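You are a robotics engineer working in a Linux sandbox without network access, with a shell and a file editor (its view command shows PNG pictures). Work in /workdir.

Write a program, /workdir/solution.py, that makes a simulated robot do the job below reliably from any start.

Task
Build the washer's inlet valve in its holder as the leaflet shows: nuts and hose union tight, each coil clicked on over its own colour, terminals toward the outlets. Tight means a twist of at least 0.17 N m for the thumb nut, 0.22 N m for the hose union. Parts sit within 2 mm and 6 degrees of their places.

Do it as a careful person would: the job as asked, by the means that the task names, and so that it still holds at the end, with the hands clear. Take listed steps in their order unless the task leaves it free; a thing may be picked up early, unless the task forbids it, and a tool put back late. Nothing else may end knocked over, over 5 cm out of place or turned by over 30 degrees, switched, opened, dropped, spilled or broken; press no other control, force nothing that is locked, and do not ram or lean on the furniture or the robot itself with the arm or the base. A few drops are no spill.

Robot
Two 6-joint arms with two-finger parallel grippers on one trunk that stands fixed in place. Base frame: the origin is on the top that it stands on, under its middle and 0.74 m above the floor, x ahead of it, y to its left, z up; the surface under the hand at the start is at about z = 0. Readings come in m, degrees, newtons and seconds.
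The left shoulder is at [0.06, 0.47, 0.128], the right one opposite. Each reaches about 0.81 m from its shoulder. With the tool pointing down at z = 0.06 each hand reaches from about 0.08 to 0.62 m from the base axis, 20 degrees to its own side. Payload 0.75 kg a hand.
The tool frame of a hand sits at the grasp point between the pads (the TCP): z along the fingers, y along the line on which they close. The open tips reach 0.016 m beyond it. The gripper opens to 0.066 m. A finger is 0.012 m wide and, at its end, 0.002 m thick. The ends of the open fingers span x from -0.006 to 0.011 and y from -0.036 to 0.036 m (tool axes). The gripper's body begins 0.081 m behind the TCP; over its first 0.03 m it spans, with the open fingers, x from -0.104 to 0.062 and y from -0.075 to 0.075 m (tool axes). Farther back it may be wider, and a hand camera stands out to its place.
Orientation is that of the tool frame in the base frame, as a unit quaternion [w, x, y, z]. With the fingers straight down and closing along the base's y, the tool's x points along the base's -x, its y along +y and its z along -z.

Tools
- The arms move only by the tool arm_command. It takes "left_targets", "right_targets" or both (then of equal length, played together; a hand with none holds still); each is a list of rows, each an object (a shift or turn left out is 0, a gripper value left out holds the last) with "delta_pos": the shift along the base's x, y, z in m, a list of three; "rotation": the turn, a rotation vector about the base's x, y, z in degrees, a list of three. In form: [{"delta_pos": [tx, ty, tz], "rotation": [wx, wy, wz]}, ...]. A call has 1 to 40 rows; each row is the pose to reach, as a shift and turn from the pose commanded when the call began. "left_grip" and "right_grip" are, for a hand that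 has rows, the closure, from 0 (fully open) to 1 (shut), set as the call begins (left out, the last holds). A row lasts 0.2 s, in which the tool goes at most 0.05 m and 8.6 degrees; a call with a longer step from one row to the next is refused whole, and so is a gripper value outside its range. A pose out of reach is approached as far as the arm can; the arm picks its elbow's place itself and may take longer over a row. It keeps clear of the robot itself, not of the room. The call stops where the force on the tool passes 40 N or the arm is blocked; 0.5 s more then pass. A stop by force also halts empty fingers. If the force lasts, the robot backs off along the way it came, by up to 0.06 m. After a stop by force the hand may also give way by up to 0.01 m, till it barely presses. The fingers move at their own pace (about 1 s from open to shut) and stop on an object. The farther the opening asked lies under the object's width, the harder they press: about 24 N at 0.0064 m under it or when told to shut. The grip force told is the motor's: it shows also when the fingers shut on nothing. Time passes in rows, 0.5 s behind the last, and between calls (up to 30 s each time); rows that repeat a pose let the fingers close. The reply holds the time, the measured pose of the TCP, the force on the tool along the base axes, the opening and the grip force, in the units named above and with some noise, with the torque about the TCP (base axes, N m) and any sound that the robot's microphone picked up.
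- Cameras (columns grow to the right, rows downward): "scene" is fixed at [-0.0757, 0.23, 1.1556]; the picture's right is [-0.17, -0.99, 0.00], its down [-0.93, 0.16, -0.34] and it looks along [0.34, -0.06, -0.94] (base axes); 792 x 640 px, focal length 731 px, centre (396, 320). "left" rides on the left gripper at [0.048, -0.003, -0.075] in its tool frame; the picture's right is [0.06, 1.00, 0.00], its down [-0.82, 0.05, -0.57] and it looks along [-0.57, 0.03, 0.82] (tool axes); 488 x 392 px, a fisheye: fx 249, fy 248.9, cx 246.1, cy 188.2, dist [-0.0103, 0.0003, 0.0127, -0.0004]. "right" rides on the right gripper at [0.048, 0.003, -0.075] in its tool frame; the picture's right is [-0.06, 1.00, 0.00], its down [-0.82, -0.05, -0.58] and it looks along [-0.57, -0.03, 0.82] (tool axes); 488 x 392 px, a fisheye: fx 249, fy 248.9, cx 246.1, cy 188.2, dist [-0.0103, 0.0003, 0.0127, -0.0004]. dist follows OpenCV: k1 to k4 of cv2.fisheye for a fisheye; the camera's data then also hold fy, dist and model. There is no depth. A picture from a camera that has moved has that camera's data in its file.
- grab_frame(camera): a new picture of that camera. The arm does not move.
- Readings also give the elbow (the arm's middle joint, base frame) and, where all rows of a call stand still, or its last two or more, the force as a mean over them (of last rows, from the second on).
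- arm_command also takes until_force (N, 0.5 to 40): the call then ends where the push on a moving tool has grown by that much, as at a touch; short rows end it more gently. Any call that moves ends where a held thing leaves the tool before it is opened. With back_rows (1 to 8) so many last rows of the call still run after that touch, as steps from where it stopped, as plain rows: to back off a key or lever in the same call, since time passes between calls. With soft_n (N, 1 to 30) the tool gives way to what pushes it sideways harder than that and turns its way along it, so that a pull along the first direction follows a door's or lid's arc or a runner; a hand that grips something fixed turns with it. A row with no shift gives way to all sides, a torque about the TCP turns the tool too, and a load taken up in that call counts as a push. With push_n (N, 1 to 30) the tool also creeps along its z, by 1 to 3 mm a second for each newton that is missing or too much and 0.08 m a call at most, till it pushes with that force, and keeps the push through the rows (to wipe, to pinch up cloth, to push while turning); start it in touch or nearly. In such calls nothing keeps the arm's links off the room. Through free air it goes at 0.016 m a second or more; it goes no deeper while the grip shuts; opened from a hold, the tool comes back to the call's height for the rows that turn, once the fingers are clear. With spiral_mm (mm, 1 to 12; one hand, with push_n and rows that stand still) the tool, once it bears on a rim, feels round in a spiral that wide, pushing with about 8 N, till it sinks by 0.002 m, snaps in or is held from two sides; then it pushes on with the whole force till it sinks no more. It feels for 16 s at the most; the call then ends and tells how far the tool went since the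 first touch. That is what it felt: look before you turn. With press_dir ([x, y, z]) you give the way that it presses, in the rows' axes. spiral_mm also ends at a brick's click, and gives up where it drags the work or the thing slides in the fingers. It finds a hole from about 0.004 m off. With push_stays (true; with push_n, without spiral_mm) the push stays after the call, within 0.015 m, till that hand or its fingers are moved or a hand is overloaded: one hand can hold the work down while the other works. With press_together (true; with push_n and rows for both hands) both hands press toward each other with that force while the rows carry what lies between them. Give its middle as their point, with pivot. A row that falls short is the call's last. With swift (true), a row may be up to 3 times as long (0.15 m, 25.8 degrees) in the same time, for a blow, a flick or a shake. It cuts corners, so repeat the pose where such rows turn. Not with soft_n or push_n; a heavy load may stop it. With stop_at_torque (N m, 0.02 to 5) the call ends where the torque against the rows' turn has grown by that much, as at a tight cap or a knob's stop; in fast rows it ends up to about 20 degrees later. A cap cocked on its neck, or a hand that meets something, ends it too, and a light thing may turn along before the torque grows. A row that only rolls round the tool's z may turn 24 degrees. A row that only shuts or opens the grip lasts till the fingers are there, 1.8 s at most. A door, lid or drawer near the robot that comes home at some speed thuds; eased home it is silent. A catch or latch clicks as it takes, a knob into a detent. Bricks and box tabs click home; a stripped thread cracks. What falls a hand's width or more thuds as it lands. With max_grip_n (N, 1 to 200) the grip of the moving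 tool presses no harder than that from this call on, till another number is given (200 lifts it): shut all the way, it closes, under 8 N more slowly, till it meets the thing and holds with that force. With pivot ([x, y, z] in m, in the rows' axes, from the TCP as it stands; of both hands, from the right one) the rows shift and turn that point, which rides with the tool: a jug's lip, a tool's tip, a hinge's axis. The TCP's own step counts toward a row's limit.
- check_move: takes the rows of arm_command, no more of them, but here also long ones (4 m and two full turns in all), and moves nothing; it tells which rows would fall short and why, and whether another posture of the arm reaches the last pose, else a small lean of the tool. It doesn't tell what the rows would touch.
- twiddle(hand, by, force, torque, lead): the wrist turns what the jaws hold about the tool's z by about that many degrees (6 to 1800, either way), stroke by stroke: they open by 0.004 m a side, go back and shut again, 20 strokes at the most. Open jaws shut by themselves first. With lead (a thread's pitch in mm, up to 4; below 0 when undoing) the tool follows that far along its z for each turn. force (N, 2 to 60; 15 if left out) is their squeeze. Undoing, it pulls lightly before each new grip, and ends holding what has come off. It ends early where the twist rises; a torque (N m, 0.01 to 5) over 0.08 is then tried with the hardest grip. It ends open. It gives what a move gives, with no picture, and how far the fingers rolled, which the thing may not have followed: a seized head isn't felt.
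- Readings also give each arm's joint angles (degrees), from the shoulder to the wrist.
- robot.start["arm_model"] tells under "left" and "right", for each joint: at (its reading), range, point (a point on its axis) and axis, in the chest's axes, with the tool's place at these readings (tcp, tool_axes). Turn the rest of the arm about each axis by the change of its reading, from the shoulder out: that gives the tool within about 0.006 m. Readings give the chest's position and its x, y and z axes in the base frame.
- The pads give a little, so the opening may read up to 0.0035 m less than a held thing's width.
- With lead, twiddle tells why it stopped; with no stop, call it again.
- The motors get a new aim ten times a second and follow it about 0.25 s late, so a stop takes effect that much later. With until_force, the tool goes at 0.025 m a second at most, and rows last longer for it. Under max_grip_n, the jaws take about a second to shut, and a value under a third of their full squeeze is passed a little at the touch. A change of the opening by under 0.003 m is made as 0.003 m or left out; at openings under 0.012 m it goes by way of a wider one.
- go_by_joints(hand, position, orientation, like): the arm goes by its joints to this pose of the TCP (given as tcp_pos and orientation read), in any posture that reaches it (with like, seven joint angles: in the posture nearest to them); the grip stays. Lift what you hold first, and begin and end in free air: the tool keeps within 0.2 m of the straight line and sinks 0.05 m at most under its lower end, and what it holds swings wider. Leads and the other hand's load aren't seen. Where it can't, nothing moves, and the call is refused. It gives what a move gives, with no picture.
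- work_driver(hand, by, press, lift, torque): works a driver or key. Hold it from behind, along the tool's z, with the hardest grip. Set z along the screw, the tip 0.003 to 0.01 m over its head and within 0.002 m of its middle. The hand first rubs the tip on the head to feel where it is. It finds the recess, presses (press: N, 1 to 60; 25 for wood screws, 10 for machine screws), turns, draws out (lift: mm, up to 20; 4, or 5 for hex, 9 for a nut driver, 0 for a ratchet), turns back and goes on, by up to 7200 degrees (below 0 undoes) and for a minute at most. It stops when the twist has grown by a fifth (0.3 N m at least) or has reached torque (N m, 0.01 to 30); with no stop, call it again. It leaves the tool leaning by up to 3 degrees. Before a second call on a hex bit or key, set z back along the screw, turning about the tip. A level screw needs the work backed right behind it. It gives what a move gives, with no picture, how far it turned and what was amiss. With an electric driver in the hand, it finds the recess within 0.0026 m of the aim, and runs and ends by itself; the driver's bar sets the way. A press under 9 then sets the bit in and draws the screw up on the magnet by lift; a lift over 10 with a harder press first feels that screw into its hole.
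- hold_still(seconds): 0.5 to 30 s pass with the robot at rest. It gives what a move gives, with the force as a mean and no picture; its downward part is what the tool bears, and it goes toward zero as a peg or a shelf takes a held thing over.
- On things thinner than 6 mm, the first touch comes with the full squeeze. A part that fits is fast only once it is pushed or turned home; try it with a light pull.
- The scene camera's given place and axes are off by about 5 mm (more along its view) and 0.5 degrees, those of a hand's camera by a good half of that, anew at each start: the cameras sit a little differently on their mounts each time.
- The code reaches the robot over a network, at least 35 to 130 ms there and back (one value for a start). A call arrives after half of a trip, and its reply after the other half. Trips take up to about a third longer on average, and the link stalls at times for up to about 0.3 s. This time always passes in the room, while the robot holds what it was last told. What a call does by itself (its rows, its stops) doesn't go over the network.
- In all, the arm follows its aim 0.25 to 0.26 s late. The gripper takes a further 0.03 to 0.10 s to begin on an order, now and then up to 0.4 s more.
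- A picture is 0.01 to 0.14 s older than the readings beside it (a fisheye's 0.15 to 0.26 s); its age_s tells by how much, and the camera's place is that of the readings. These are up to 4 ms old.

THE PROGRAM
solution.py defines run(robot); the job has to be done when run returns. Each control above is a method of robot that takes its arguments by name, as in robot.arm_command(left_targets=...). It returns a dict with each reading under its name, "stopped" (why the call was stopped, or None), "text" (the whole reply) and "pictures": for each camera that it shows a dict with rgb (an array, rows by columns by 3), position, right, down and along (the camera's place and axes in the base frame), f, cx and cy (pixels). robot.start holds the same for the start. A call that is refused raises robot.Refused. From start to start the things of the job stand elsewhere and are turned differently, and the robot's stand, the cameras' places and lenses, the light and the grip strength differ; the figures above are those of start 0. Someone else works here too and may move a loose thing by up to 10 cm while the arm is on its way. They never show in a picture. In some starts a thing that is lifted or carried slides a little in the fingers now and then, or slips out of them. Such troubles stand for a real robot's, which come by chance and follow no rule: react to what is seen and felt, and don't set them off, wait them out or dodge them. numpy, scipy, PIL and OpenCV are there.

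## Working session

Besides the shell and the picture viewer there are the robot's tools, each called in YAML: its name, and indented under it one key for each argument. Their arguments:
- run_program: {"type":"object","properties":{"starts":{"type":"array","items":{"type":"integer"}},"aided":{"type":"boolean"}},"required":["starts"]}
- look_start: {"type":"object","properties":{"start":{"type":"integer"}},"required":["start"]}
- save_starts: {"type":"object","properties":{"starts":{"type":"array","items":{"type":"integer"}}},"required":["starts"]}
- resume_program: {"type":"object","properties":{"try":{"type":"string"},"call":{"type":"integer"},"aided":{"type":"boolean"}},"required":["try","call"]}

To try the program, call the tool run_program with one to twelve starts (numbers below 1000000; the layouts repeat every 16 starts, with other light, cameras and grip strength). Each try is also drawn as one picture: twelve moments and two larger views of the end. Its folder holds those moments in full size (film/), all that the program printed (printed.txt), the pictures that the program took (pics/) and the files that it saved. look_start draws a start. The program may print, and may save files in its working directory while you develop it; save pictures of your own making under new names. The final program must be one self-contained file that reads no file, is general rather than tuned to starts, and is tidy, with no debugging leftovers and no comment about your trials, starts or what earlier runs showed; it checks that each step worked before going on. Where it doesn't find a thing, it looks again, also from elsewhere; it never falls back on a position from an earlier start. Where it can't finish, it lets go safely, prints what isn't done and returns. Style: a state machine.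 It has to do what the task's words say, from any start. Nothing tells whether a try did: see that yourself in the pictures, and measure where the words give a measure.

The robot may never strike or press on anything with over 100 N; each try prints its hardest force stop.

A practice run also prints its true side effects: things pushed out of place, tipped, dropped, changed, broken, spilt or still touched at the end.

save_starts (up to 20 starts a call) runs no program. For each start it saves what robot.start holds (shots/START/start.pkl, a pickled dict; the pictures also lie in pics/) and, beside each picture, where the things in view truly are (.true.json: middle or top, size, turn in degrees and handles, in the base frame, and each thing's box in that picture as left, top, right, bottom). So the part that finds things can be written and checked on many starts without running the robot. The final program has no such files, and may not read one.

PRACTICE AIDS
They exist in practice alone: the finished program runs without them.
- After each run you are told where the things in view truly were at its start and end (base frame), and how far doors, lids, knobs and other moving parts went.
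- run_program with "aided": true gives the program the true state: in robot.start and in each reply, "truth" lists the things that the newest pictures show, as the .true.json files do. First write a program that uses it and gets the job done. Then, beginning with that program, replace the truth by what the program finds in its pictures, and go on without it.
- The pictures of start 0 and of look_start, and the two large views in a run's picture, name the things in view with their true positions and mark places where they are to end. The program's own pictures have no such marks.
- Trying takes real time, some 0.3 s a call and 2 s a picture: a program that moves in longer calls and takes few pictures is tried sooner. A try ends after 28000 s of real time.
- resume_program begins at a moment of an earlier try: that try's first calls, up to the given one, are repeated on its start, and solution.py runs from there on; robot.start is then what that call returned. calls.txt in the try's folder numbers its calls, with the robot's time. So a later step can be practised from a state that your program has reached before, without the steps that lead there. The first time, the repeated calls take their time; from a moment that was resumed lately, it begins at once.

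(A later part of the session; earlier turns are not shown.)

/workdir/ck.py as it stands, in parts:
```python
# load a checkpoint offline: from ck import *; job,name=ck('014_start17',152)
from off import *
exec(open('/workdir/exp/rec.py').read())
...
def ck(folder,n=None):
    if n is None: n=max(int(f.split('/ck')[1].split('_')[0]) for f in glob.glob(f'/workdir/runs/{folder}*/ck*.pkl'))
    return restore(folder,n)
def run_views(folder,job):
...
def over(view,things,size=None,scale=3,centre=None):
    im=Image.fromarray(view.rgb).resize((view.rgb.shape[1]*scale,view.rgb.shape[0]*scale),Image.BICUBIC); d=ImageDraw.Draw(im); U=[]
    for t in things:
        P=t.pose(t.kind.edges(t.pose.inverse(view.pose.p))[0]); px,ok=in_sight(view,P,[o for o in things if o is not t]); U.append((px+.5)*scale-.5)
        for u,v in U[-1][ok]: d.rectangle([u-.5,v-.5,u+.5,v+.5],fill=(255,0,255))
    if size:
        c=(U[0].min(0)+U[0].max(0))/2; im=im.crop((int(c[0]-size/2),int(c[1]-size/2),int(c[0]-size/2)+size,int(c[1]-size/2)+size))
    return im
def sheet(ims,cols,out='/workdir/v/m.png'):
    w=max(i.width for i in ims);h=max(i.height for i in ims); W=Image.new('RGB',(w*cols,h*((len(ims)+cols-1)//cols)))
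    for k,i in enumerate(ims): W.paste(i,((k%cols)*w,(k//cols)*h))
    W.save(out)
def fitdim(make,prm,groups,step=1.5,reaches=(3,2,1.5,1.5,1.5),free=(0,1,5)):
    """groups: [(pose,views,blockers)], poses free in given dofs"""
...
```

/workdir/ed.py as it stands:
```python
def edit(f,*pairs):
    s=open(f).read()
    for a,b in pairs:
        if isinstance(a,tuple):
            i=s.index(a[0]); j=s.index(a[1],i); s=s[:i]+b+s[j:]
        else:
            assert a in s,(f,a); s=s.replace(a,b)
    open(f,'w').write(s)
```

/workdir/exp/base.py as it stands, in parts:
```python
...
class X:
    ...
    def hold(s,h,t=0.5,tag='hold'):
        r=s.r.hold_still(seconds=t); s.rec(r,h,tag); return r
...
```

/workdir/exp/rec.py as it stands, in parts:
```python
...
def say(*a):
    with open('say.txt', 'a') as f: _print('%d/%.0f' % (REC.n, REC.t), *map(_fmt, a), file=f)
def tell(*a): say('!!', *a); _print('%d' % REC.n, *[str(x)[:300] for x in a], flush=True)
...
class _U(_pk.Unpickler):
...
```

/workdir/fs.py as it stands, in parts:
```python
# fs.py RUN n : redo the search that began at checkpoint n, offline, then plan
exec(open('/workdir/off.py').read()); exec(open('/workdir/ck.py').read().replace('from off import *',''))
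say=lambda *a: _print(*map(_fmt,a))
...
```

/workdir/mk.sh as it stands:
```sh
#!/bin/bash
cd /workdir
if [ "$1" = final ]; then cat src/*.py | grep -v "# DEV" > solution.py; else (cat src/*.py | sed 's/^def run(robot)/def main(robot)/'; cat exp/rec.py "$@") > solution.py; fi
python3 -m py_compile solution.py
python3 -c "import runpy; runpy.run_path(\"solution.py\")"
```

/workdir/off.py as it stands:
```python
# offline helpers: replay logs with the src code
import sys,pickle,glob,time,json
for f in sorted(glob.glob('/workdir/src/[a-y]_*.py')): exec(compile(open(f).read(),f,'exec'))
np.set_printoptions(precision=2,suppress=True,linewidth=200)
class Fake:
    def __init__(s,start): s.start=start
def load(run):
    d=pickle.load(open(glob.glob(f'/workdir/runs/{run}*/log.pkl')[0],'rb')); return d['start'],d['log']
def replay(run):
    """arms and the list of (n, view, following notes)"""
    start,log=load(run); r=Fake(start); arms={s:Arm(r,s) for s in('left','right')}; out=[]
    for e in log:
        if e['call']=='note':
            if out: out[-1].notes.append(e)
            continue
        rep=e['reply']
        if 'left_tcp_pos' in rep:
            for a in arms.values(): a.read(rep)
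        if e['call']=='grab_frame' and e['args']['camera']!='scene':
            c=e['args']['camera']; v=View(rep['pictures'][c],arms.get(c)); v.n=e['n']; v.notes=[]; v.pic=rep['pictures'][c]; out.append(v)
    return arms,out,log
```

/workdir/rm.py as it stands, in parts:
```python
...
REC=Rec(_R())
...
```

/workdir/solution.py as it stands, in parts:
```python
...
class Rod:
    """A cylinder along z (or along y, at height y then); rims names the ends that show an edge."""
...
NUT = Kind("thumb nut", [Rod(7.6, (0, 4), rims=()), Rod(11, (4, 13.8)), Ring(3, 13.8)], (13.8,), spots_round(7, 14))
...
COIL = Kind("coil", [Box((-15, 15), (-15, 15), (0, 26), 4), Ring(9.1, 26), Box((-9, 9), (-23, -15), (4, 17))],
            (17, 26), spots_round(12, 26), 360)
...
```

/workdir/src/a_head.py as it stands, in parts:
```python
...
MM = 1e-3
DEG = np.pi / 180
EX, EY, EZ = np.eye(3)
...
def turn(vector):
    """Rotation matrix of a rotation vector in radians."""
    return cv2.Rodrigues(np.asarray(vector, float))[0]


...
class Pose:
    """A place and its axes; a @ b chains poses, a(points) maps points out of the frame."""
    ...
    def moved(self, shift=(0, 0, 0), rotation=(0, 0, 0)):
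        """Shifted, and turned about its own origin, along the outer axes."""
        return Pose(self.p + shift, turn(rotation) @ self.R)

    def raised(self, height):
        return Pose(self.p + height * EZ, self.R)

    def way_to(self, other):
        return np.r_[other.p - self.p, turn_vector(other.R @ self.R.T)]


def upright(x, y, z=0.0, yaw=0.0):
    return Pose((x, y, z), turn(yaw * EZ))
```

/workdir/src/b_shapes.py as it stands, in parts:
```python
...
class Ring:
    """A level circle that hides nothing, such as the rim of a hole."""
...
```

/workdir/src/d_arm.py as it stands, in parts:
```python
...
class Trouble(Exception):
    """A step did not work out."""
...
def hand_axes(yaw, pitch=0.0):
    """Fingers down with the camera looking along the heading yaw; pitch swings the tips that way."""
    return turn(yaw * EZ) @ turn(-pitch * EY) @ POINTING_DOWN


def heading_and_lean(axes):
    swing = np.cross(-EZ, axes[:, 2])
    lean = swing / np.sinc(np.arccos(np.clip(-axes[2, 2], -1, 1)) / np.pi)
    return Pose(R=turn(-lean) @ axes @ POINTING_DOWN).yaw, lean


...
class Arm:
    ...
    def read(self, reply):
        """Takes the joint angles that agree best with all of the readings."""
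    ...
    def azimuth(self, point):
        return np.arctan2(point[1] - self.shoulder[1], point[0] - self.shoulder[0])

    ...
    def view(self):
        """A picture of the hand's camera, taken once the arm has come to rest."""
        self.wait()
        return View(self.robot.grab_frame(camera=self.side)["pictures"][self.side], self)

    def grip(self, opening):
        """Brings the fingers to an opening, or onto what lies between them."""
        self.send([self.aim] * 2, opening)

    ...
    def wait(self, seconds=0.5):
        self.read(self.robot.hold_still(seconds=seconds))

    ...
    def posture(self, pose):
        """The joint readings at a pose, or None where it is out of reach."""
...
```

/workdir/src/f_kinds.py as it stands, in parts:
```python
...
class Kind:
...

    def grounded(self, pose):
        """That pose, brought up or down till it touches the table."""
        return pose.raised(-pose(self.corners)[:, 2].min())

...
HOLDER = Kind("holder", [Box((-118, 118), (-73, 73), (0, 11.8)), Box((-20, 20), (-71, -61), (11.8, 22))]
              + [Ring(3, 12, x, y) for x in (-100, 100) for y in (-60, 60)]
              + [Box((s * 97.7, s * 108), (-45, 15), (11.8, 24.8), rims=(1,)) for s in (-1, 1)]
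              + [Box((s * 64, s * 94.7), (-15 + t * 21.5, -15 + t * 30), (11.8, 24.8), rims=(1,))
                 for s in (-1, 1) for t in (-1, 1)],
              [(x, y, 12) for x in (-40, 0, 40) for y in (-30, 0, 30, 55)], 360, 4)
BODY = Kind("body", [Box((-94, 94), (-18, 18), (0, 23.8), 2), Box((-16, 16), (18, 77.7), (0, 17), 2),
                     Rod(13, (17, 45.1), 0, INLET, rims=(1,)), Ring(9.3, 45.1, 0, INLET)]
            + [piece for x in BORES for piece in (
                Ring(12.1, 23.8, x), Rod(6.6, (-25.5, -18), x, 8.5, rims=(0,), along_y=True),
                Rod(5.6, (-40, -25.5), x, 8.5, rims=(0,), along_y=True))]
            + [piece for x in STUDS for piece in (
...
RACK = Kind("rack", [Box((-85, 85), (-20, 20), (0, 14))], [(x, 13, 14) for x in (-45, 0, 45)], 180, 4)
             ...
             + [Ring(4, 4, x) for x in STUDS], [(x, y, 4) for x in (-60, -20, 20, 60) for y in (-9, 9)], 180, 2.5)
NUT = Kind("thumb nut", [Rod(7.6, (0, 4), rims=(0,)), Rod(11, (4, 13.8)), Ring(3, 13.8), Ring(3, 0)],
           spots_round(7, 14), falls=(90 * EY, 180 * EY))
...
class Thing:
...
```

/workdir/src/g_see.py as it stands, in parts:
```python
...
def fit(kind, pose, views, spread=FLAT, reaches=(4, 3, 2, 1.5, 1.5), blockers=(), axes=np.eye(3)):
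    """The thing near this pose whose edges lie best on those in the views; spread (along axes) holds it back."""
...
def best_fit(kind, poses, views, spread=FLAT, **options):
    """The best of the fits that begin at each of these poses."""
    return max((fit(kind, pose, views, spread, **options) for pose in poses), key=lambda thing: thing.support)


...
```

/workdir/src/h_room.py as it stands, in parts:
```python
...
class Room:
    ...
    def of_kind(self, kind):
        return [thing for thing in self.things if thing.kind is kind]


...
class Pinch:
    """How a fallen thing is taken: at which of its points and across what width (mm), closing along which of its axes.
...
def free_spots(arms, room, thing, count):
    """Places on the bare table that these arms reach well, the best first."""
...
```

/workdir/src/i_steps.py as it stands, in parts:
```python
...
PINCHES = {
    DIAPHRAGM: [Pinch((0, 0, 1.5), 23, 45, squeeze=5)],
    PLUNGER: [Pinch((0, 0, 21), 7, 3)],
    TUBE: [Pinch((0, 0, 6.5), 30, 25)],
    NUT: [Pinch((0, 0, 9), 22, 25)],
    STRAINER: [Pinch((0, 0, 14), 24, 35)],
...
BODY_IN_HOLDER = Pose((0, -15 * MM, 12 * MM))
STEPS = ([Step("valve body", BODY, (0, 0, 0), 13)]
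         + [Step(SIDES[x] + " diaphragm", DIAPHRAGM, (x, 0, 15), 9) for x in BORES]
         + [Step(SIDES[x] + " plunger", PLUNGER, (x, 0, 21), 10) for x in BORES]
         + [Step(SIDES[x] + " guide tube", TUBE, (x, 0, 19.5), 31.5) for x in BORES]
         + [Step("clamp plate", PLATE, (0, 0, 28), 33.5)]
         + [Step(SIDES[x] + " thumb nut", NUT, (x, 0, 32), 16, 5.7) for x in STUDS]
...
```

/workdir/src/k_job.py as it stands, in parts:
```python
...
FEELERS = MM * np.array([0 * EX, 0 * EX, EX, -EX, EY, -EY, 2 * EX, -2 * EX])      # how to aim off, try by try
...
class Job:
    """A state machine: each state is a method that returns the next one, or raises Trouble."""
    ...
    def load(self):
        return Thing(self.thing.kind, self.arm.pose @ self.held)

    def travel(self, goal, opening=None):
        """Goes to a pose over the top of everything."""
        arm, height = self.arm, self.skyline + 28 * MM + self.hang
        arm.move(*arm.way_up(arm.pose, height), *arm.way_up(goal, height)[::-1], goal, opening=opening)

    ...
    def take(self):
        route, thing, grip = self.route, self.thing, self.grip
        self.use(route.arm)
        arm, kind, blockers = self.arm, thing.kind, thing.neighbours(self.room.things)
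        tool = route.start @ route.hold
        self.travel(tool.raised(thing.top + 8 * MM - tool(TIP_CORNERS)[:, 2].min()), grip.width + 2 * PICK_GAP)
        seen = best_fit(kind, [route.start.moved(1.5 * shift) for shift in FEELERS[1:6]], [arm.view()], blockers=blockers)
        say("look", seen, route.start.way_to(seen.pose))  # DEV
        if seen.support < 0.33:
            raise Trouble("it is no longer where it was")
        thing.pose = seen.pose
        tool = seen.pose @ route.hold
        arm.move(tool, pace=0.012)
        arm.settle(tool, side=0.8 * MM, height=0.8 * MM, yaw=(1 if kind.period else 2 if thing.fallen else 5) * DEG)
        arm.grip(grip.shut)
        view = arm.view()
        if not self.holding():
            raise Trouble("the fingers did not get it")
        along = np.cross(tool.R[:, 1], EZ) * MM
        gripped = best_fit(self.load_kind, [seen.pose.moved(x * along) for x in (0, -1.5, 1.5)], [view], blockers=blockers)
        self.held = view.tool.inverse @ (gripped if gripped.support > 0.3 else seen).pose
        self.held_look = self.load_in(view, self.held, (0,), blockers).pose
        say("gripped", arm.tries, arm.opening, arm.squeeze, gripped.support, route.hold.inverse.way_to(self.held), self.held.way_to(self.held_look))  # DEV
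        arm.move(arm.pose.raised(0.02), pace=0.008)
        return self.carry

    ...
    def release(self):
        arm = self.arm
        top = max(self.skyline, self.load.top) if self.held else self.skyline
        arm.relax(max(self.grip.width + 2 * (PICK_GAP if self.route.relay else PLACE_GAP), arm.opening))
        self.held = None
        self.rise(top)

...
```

View /workdir/v/m.png

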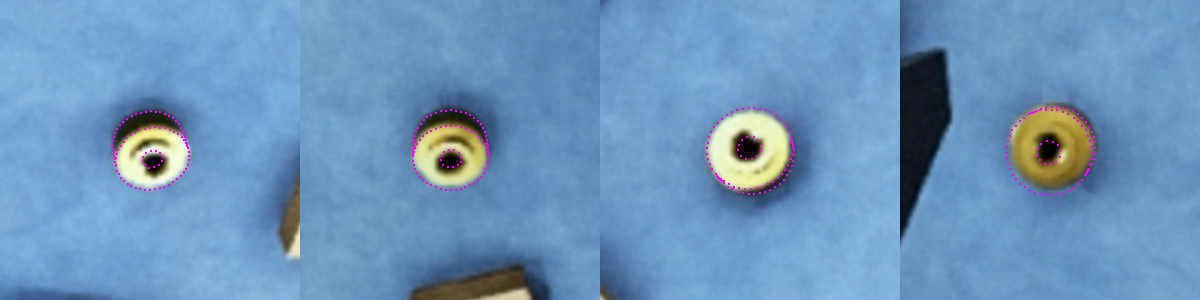

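```bash
cd /workdir && grep -n "look\|gripped" runs/028_start33/say.txt | tail -4 | cut -c1-100; grep -h "look coil\|look thumb" runs/02[5-9]*/say.txt | cut -c1-60 | head -20; cat > t.py <<'E'
exec(open('/workdir/off.py').read()); exec(open('/workdir/ck.py').read().replace('from off import *',''))
def flip(k,p): return p@Pose((0,0,k.height),turn(np.pi*EY))
job,name=ck('030_start34',1474); V=run_views('030_start34',job)
for n,p in ((1433,upright(.3242,-.0808,0,-74.5*DEG)),(1440,upright(.3242,-.0808,0,-74.5*DEG)),(1458,upright(.1617,-.0002,0,-90*DEG)),(1462,upright(.1617,-.0002,0,-90*DEG)),(1490,upright(.1893,-.0123,0,91*DEG)),(1495,upright(.1893,-.0123,0,91*DEG))):
    print(n,'%.2f %.2f'%(fit(COIL,p,[V[n]]).support,fit(COIL,flip(COIL,p),[V[n]]).support))
_U.views={}
job,name=ck('028_start33',829); V=run_views('028_start33',job); ns=[k for k in V if 829<k<856]; print(ns)
FV=[V[k] for k in ns[:5]]
mk=lambda rb,zb,R,h,ri:[Rod(rb,(0,zb),rims=(0,)),Rod(R,(zb,h)),Ring(3,h),Ring(ri,0)]
prm,P=fitdim(mk,dict(rb=7,zb=4,R=11,h=13.8,ri=3.2),[(flip(NUT,upright(.1398,.0044)),FV,[])],step=1,reaches=(4,3,2,1.5,1.5))
NUT.shape=mk(**prm); t=fit(NUT,P[0],FV[:4]); print(t.support,fit(NUT,upright(.1409,.0053),FV[:4]).support,fit(NUT,t.pose,FV[4:]).support,fit(NUT,upright(.1409,.0053),FV[4:]).support)
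sheet([over(v,[t],300,6) for v in FV[:4]]+[over(FV[4],[t],300,3)],5)
E
python3 t.py
```

```text
164:816/1380 look thumb nut [187.3  -2.7  -0. ] y-75.0 s0.81 [0.5 -0.5 -0.0 | -0.0 -0.0 -0.0]
165:822/1387 gripped 2 0.0209 23.30 0.73 [-0.3 0.5 -0.3 | 0.1 0.2 -0.3] [-0.1 0.0 0.5 | 0.0 0.2 -0.0
171:844/1428 look thumb nut [140.4   5.6  -0.1] y-75.0 s0.41 [-0.5 0.3 -0.0 | -0.0 -0.0 -0.0]
172:848/1433 gripped 0 0.0205 22.90 0.36 [1.0 0.9 -0.3 | -0.1 -0.1 -0.0] [-0.9 -0.1 2.0 | -0.0 0.1 0
788/1333 look thumb nut [366.4 -92.1   0.2] y30.0 s0.80 [0.2
816/1380 look thumb nut [187.3  -2.7  -0. ] y-75.0 s0.81 [0.
844/1428 look thumb nut [140.4   5.6  -0.1] y-75.0 s0.41 [-0
879/1573 look thumb nut [494.7  16.7   0. ] y-45.0 s0.74 [-0
901/1608 look thumb nut [403.8 392.5  -0.1] y-15.0 s0.74 [0.
1006/1809 look thumb nut [468.4 -55.9   0.1] y45.0 s0.74 [-0
1433 0.85 0.81
1440 0.84 0.68
1458 0.79 0.79
1462 0.88 0.80
1490 0.56 0.73
1495 0.37 0.57
[832, 835, 838, 841, 844, 848, 851, 854]
{'rb': 6.87, 'zb': 3.11, 'R': 10.65, 'h': 13.56, 'ri': 3.66} [array([140.19,   4.77,  13.8 ])]
0.693855969876012 0.5903519593206215 0.5687815425424028 0.4174709148050962
```

View /workdir/v/m.png

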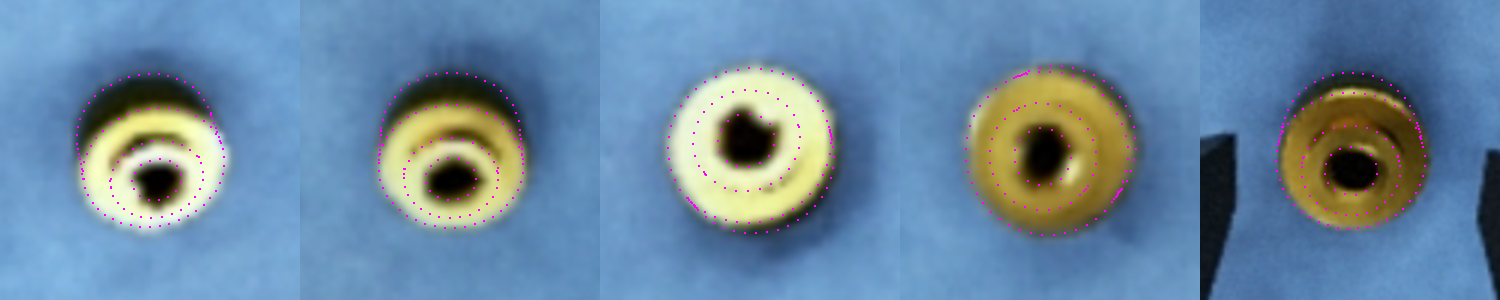

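```bash
cd /workdir && cat > t.py <<'E'
from ed import edit
edit('src/f_kinds.py',("[Rod(7.6, (0, 4), rims=(0,)), Rod(11, (4, 13.8)), Ring(3, 13.8), Ring(3, 0)]","[Rod(6.9, (0, 3.4), rims=(0,)), Rod(10.9, (3.4, 13.8)), Ring(3, 13.8), Ring(3.6, 0)]"),
("    def grounded(",'''    def flipped(self, pose):
        """That pose with top and bottom changing places."""
        return pose @ Pose(self.height * EZ, turn(np.pi * EY))

    def grounded('''))
edit('src/i_steps.py',("Pinch((0, 0, 9), 22","Pinch((0, 0, 8.6), 22"))
edit('src/k_job.py',
(("        seen = best_fit(kind, [route.start.moved","        thing.pose = seen.pose\n        tool"),'''        view = arm.view()
        seen, flipped = (best_fit(kind, [pose.moved(1.5 * shift) for shift in FEELERS[1:6]], [view], blockers=blockers)
                         for pose in (route.start, kind.flipped(route.start)))
        say("look", seen, route.start.way_to(seen.pose), flipped.support)  # DEV
        if kind in (NUT, COIL) and flipped.support > max(seen.support + 0.07, 0.4) and self.troubles <= self.PATIENCE:
            thing.pose, self.troubles = flipped.pose, self.troubles + 1
            return self.choose
        if seen.support < 0.33:
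            raise Trouble("it is no longer where it was")
'''))
E
python3 t.py; cat > exp/drop.py <<'E'
# dev: drop things on purpose and let the job stand them up again
def true_of(job,p):
    T=[t for t in job.arm.reply.get('truth',[]) if np.hypot(*(np.array(t['centre'][:2])-p[:2]))<.025 and max(t['size'])<.05]
    return [(t['name'],t['centre'],t['yaw'],t.get('tilt')) for t in T]
_choose=Job.choose; _carry=Job.carry; _search=Job.search
def choose(s):
    if not s.built:
        s.built=[Thing(BODY,s.room.of_kind(HOLDER)[0].pose@BODY_IN_HOLDER)]; s.rings=['red','yellow','green']
        s.todo=[STEPS[k] for k in TESTS[int(abs(s.built[0].pose.p[0])*1e6)%1 if len(TESTS)==1 else WHICH(s)]]; s.dropped=0; s.drops=0
    while s.todo:
        F=[t for t in s.room.of_kind(s.todo[0].kind) if t.fallen]
        for t in F: say('FALLEN',t,t.pose.tilt/DEG,true_of(s,t.middle))
        if F and s.troubles<=s.PATIENCE: s.thing=F[0]; s.dropped=2; break
        if s.dropped==2 or s.drops>=2 or s.troubles>s.PATIENCE or (s.drops and s.todo[0].kind not in PINCHES and not getattr(s,'again',0)):
            tell('TEST',s.todo[0].name,'fell' if s.dropped==2 else 'never fell','FAILED' if F else 'ok',s.troubles)
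            for t in F: t.kind=RACK if 0 else t.kind; s.built.append(t)
            s.todo.pop(0); s.dropped=s.drops=s.troubles=0; s.thing=None
        else: break
    return _choose(s)
choose.__name__='choose'; Job.choose=choose
def carry(s):
    if s.thing.fallen: return _carry(s)
    a=s.arm; spot=next(free_spots([a],s.room,s.thing,1)); s.drops+=1
    lean=heading_and_lean(s.route.hold.R)[1]
    for pitch in (PITCH,70,60):
        tool=Pose(spot+HEIGHT*EZ,hand_axes(a.azimuth(spot),pitch*DEG))
        if a.posture(tool) is not None and a.posture(tool.raised(.04)) is not None: break
    s.travel(tool); a.grip(s.grip.width+12*MM); a.wait(1.0); say('DROPPED',pitch,a.pose.p*1000)
    return s.recover
carry.__name__='carry'; Job.carry=carry
def give_up(s):
    s.release(); s.troubles=99; return s.choose
Job.give_up=give_up
PITCH,HEIGHT=80,.085
E
cat > exp/x.py <<'E'
Job.PATIENCE=6
TESTS=[(1,4,7,11,16),(13,15,17,12,5)]
WHICH=lambda s:int(REC.start['left_tcp_pos'][0]*1e4)%2
E
./mk.sh exp/drop.py exp/x.py; python3 - <<'E'
import pickle
for s in (17,18,19,20,22,23,24,26): print(s,int(pickle.load(open(f'/workdir/shots/{s}/start.pkl','rb'))['left_tcp_pos'][0]*1e4)%2,end='; ')
E
OMP_NUM_THREADS=1 python3 rm.py 17 | tail -3
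```

```text
17 0; 18 1; 19 1; 20 0; 22 1; 23 1; 24 1; 26 1; start 17 True 36 s
  body l1.4(9); hragm l2.7(0)[5s]; hragm l2.7(0)[3s]; hragm l3.7(14); unger l0.6(0); unger l1.3(14); unger r1.2(0)[3s];  tube l0.3(0);  tube l0.3(0);  tube l0.3(0); plate r2.9(14); b nut r1.5R(0); b nut l1.5(0); b nut r1.5(0); ainer l1.4(14); seal r1.9R(0); seal l1.7(0); union r0.4R(0); union l0.4(0); coil r0.7R(0); coil l0.6(0); coil r2.3R(0); coil l2.2(0); coil r3.0(0)
```

run_program:
  starts: [17,18]
  aided: true

```text
start 17: the program ran to its end; ended at 698 s after 338 calls; force stops 0; side effects: none; picture: runs/031_start17/film.png
truly, at the start (base frame, m): valve body middle [0.459, 0.303, 0.024], turned -87.0 degrees; diaphragm middle [0.278, 0.252, 0.008], turned -128.0 degrees; plunger middle [0.124, -0.069, 0.02], turned -84.0 degrees; guide tube middle [0.363, 0.253, 0.021], turned -96.0 degrees; diaphragm middle [0.207, 0.215, 0.008], turned -105.0 degrees; plunger middle [0.128, -0.109, 0.02], turned -84.0 degrees; guide tube middle [0.352, 0.307, 0.021], turned -86.0 degrees; diaphragm middle [0.146, 0.367, 0.008], turned -70.0 degrees; plunger middle [0.133, -0.148, 0.02], turned -84.0 degrees; guide tube middle [0.338, 0.386, 0.021], turned -91.0 degrees; clamp plate middle [0.491, -0.103, 0.016], turned -88.0 degrees; inlet strainer middle [0.215, 0.439, 0.014], turned -122.0 degrees; seal ring middle [0.138, -0.195, 0.025], turned -84.0 degrees; red coil middle [0.277, -0.262, 0.013], turned -107.0 degrees; yellow coil middle [0.284, -0.09, 0.013], turned -109.0 degrees; green coil middle [0.233, -0.17, 0.013], turned -69.0 degrees
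truly, at the end (base frame, m): valve body middle [0.459, 0.303, 0.024], turned -87.0 degrees; diaphragm middle [0.278, 0.252, 0.008], turned -128.0 degrees; plunger middle [0.122, 0.176, 0.004], turned -170.0 degrees; guide tube middle [0.363, 0.253, 0.021], turned -96.0 degrees; diaphragm middle [0.13, 0.012, 0.009], turned 64.0 degrees; plunger middle [0.129, -0.109, 0.02], turned -84.0 degrees; guide tube middle [0.352, 0.307, 0.021], turned -86.0 degrees; diaphragm middle [0.146, 0.367, 0.008], turned -70.0 degrees; plunger middle [0.133, -0.148, 0.02], turned -84.0 degrees; guide tube middle [0.338, 0.386, 0.021], turned -91.0 degrees; clamp plate middle [0.491, -0.103, 0.016], turned -88.0 degrees; inlet strainer middle [0.215, 0.439, 0.014], turned -122.0 degrees; seal ring middle [0.138, -0.195, 0.025], turned -84.0 degrees; red coil middle [0.277, -0.262, 0.013], turned -107.0 degrees; yellow coil middle [0.284, -0.09, 0.013], turned -109.0 degrees; green coil middle [0.233, -0.17, 0.013], turned -69.0 degrees
124 left diaphragm: a pose is beyond the joints' range
238 left diaphragm: the fingers did not get it
263 left diaphragm: the fingers did not get it
287 left diaphragm: the fingers did not get it
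290 TEST left diaphragm fell FAILED 99
315 left plunger: a pose is beyond the joints' range
316 left plunger: the left arm was stopped: out of reach
317 left plunger: the left arm was stopped: out of reach
317 left plunger: a pose is beyond the joints' range
320 TEST left plunger never fell ok 99
320 left guide tube: a pose is beyond the joints' range
323 left guide tube: a pose is beyond the joints' range
323 left guide tube: a pose is beyond the joints' range
323 left guide tube: a pose is beyond the joints' range
326 TEST left guide tube never fell ok 99
326 left thumb nut: a pose is beyond the joints' range
329 left thumb nut: a pose is beyond the joints' range
329 left thumb nut: a pose is beyond the joints' range
329 left thumb nut: a pose is beyond the joints' range
332 TEST left thumb nut never fell ok 99
332 middle coil: a pose is beyond the joints' range
335 middle coil: a pose is beyond the joints' range
335 middle coil: a pose is beyond the joints' range
335 middle coil: a pose is beyond the joints' range
338 TEST middle coil never fell ok 99
338 The valve is built.
338 end: a pose is beyond the joints' range

start 18: the program ran to its end; ended at 1103 s after 530 calls; force stops 0; side effects: none; picture: runs/031_start18/film.png
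truly, at the start (base frame, m): valve body middle [0.418, 0.372, 0.024], turned -90.0 degrees; diaphragm middle [0.19, 0.253, 0.008], turned -72.0 degrees; plunger middle [0.207, -0.112, 0.02], turned -89.0 degrees; guide tube middle [0.418, 0.191, 0.021], turned -103.0 degrees; diaphragm middle [0.299, 0.267, 0.008], turned -71.0 degrees; plunger middle [0.208, -0.152, 0.02], turned -89.0 degrees; guide tube middle [0.319, 0.318, 0.021], turned -64.0 degrees; diaphragm middle [0.159, 0.344, 0.008], turned -108.0 degrees; plunger middle [0.208, -0.192, 0.02], turned -89.0 degrees; guide tube middle [0.304, 0.388, 0.021], turned -79.0 degrees; clamp plate middle [0.573, -0.123, 0.016], turned -98.0 degrees; inlet strainer middle [0.215, 0.464, 0.014], turned -115.0 degrees; seal ring middle [0.209, -0.239, 0.025], turned -89.0 degrees; red coil middle [0.34, -0.221, 0.013], turned -84.0 degrees; yellow coil middle [0.319, -0.082, 0.013], turned -74.0 degrees; green coil middle [0.334, -0.165, 0.013], turned -100.0 degrees
truly, at the end (base frame, m): valve body middle [0.418, 0.372, 0.024], turned -90.0 degrees; diaphragm middle [0.19, 0.253, 0.008], turned -72.0 degrees; guide tube middle [0.418, 0.191, 0.021], turned -103.0 degrees; diaphragm middle [0.299, 0.267, 0.008], turned -71.0 degrees; plunger middle [0.208, -0.153, 0.02], turned -89.0 degrees; guide tube middle [0.319, 0.318, 0.021], turned -64.0 degrees; diaphragm middle [0.159, 0.344, 0.008], turned -108.0 degrees; guide tube middle [0.304, 0.388, 0.021], turned -79.0 degrees; clamp plate middle [0.573, -0.123, 0.016], turned -98.0 degrees; inlet strainer middle [0.132, 0.074, 0.012], turned -166.0 degrees; seal ring middle [0.209, -0.24, 0.025], turned -89.0 degrees; red coil middle [0.34, -0.221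, 0.013], turned -84.0 degrees; yellow coil middle [0.319, -0.082, 0.013], turned -74.0 degrees; green coil middle [0.334, -0.165, 0.013], turned -100.0 degrees; thumb nut middle [0.494, 0.017, 0.008], turned -61.0 degrees; thumb nut middle [0.105, -0.085, 0.011], turned -32.0 degrees
112 strainer: it is no longer where it was
251 strainer: a pose is beyond the joints' range
358 TEST strainer never fell FAILED 8
366 hose union: a pose is beyond the joints' range
373 hose union: a pose is beyond the joints' range
373 hose union: a pose is beyond the joints' range
373 hose union: a pose is beyond the joints' range
376 TEST hose union never fell ok 99
377 left coil: the right arm was stopped: out of reach
380 left coil: a pose is beyond the joints' range
491 TEST left coil fell ok 6
508 right thumb nut: a pose is beyond the joints' range
509 right thumb nut: the right arm was stopped: out of reach
509 right thumb nut: a pose is beyond the joints' range
510 right thumb nut: the right arm was stopped: out of reach
513 TEST right thumb nut never fell ok 99
527 middle plunger: a pose is beyond the joints' range
527 middle plunger: a pose is beyond the joints' range
527 middle plunger: a pose is beyond the joints' range
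527 middle plunger: a pose is beyond the joints' range
530 TEST middle plunger never fell ok 99
530 The valve is built.
530 end: a pose is beyond the joints' range
```

```bash
cd /workdir; ls; wc -l src/*.py
```

```text
__pycache__
an.py
an5.py
ba.py
ba10.pkl
cal0.pkl
cal10.pkl
ck.py
close.pkl
dev.py
ed.py
ef.py
ef2.py
ef3.py
ef4.py
errfit.py
exp
fs.py
geo.py
gm.py
ih.py
kin.py
mk.sh
mont.py
mount0.pkl
off.py
pics
plot.py
rm.py
runs
sc.py
sfm.py
sfm0.pkl
sfm1.pkl
shots
show.py
solution.py
src
src_bak7
start0
sv.py
t.py
t2.py
t3.py
t4.py
t5.py
t6.py
t7.py
t8.py
tr.py
v
   77 src/a_head.py
  115 src/b_shapes.py
   77 src/c_view.py
  336 src/d_arm.py
  142 src/e_calib.py
  120 src/f_kinds.py
  152 src/g_see.py
  214 src/h_room.py
   51 src/i_steps.py
   54 src/j_find.py
  512 src/k_job.py
    4 src/z_run.py
 1854 total
```

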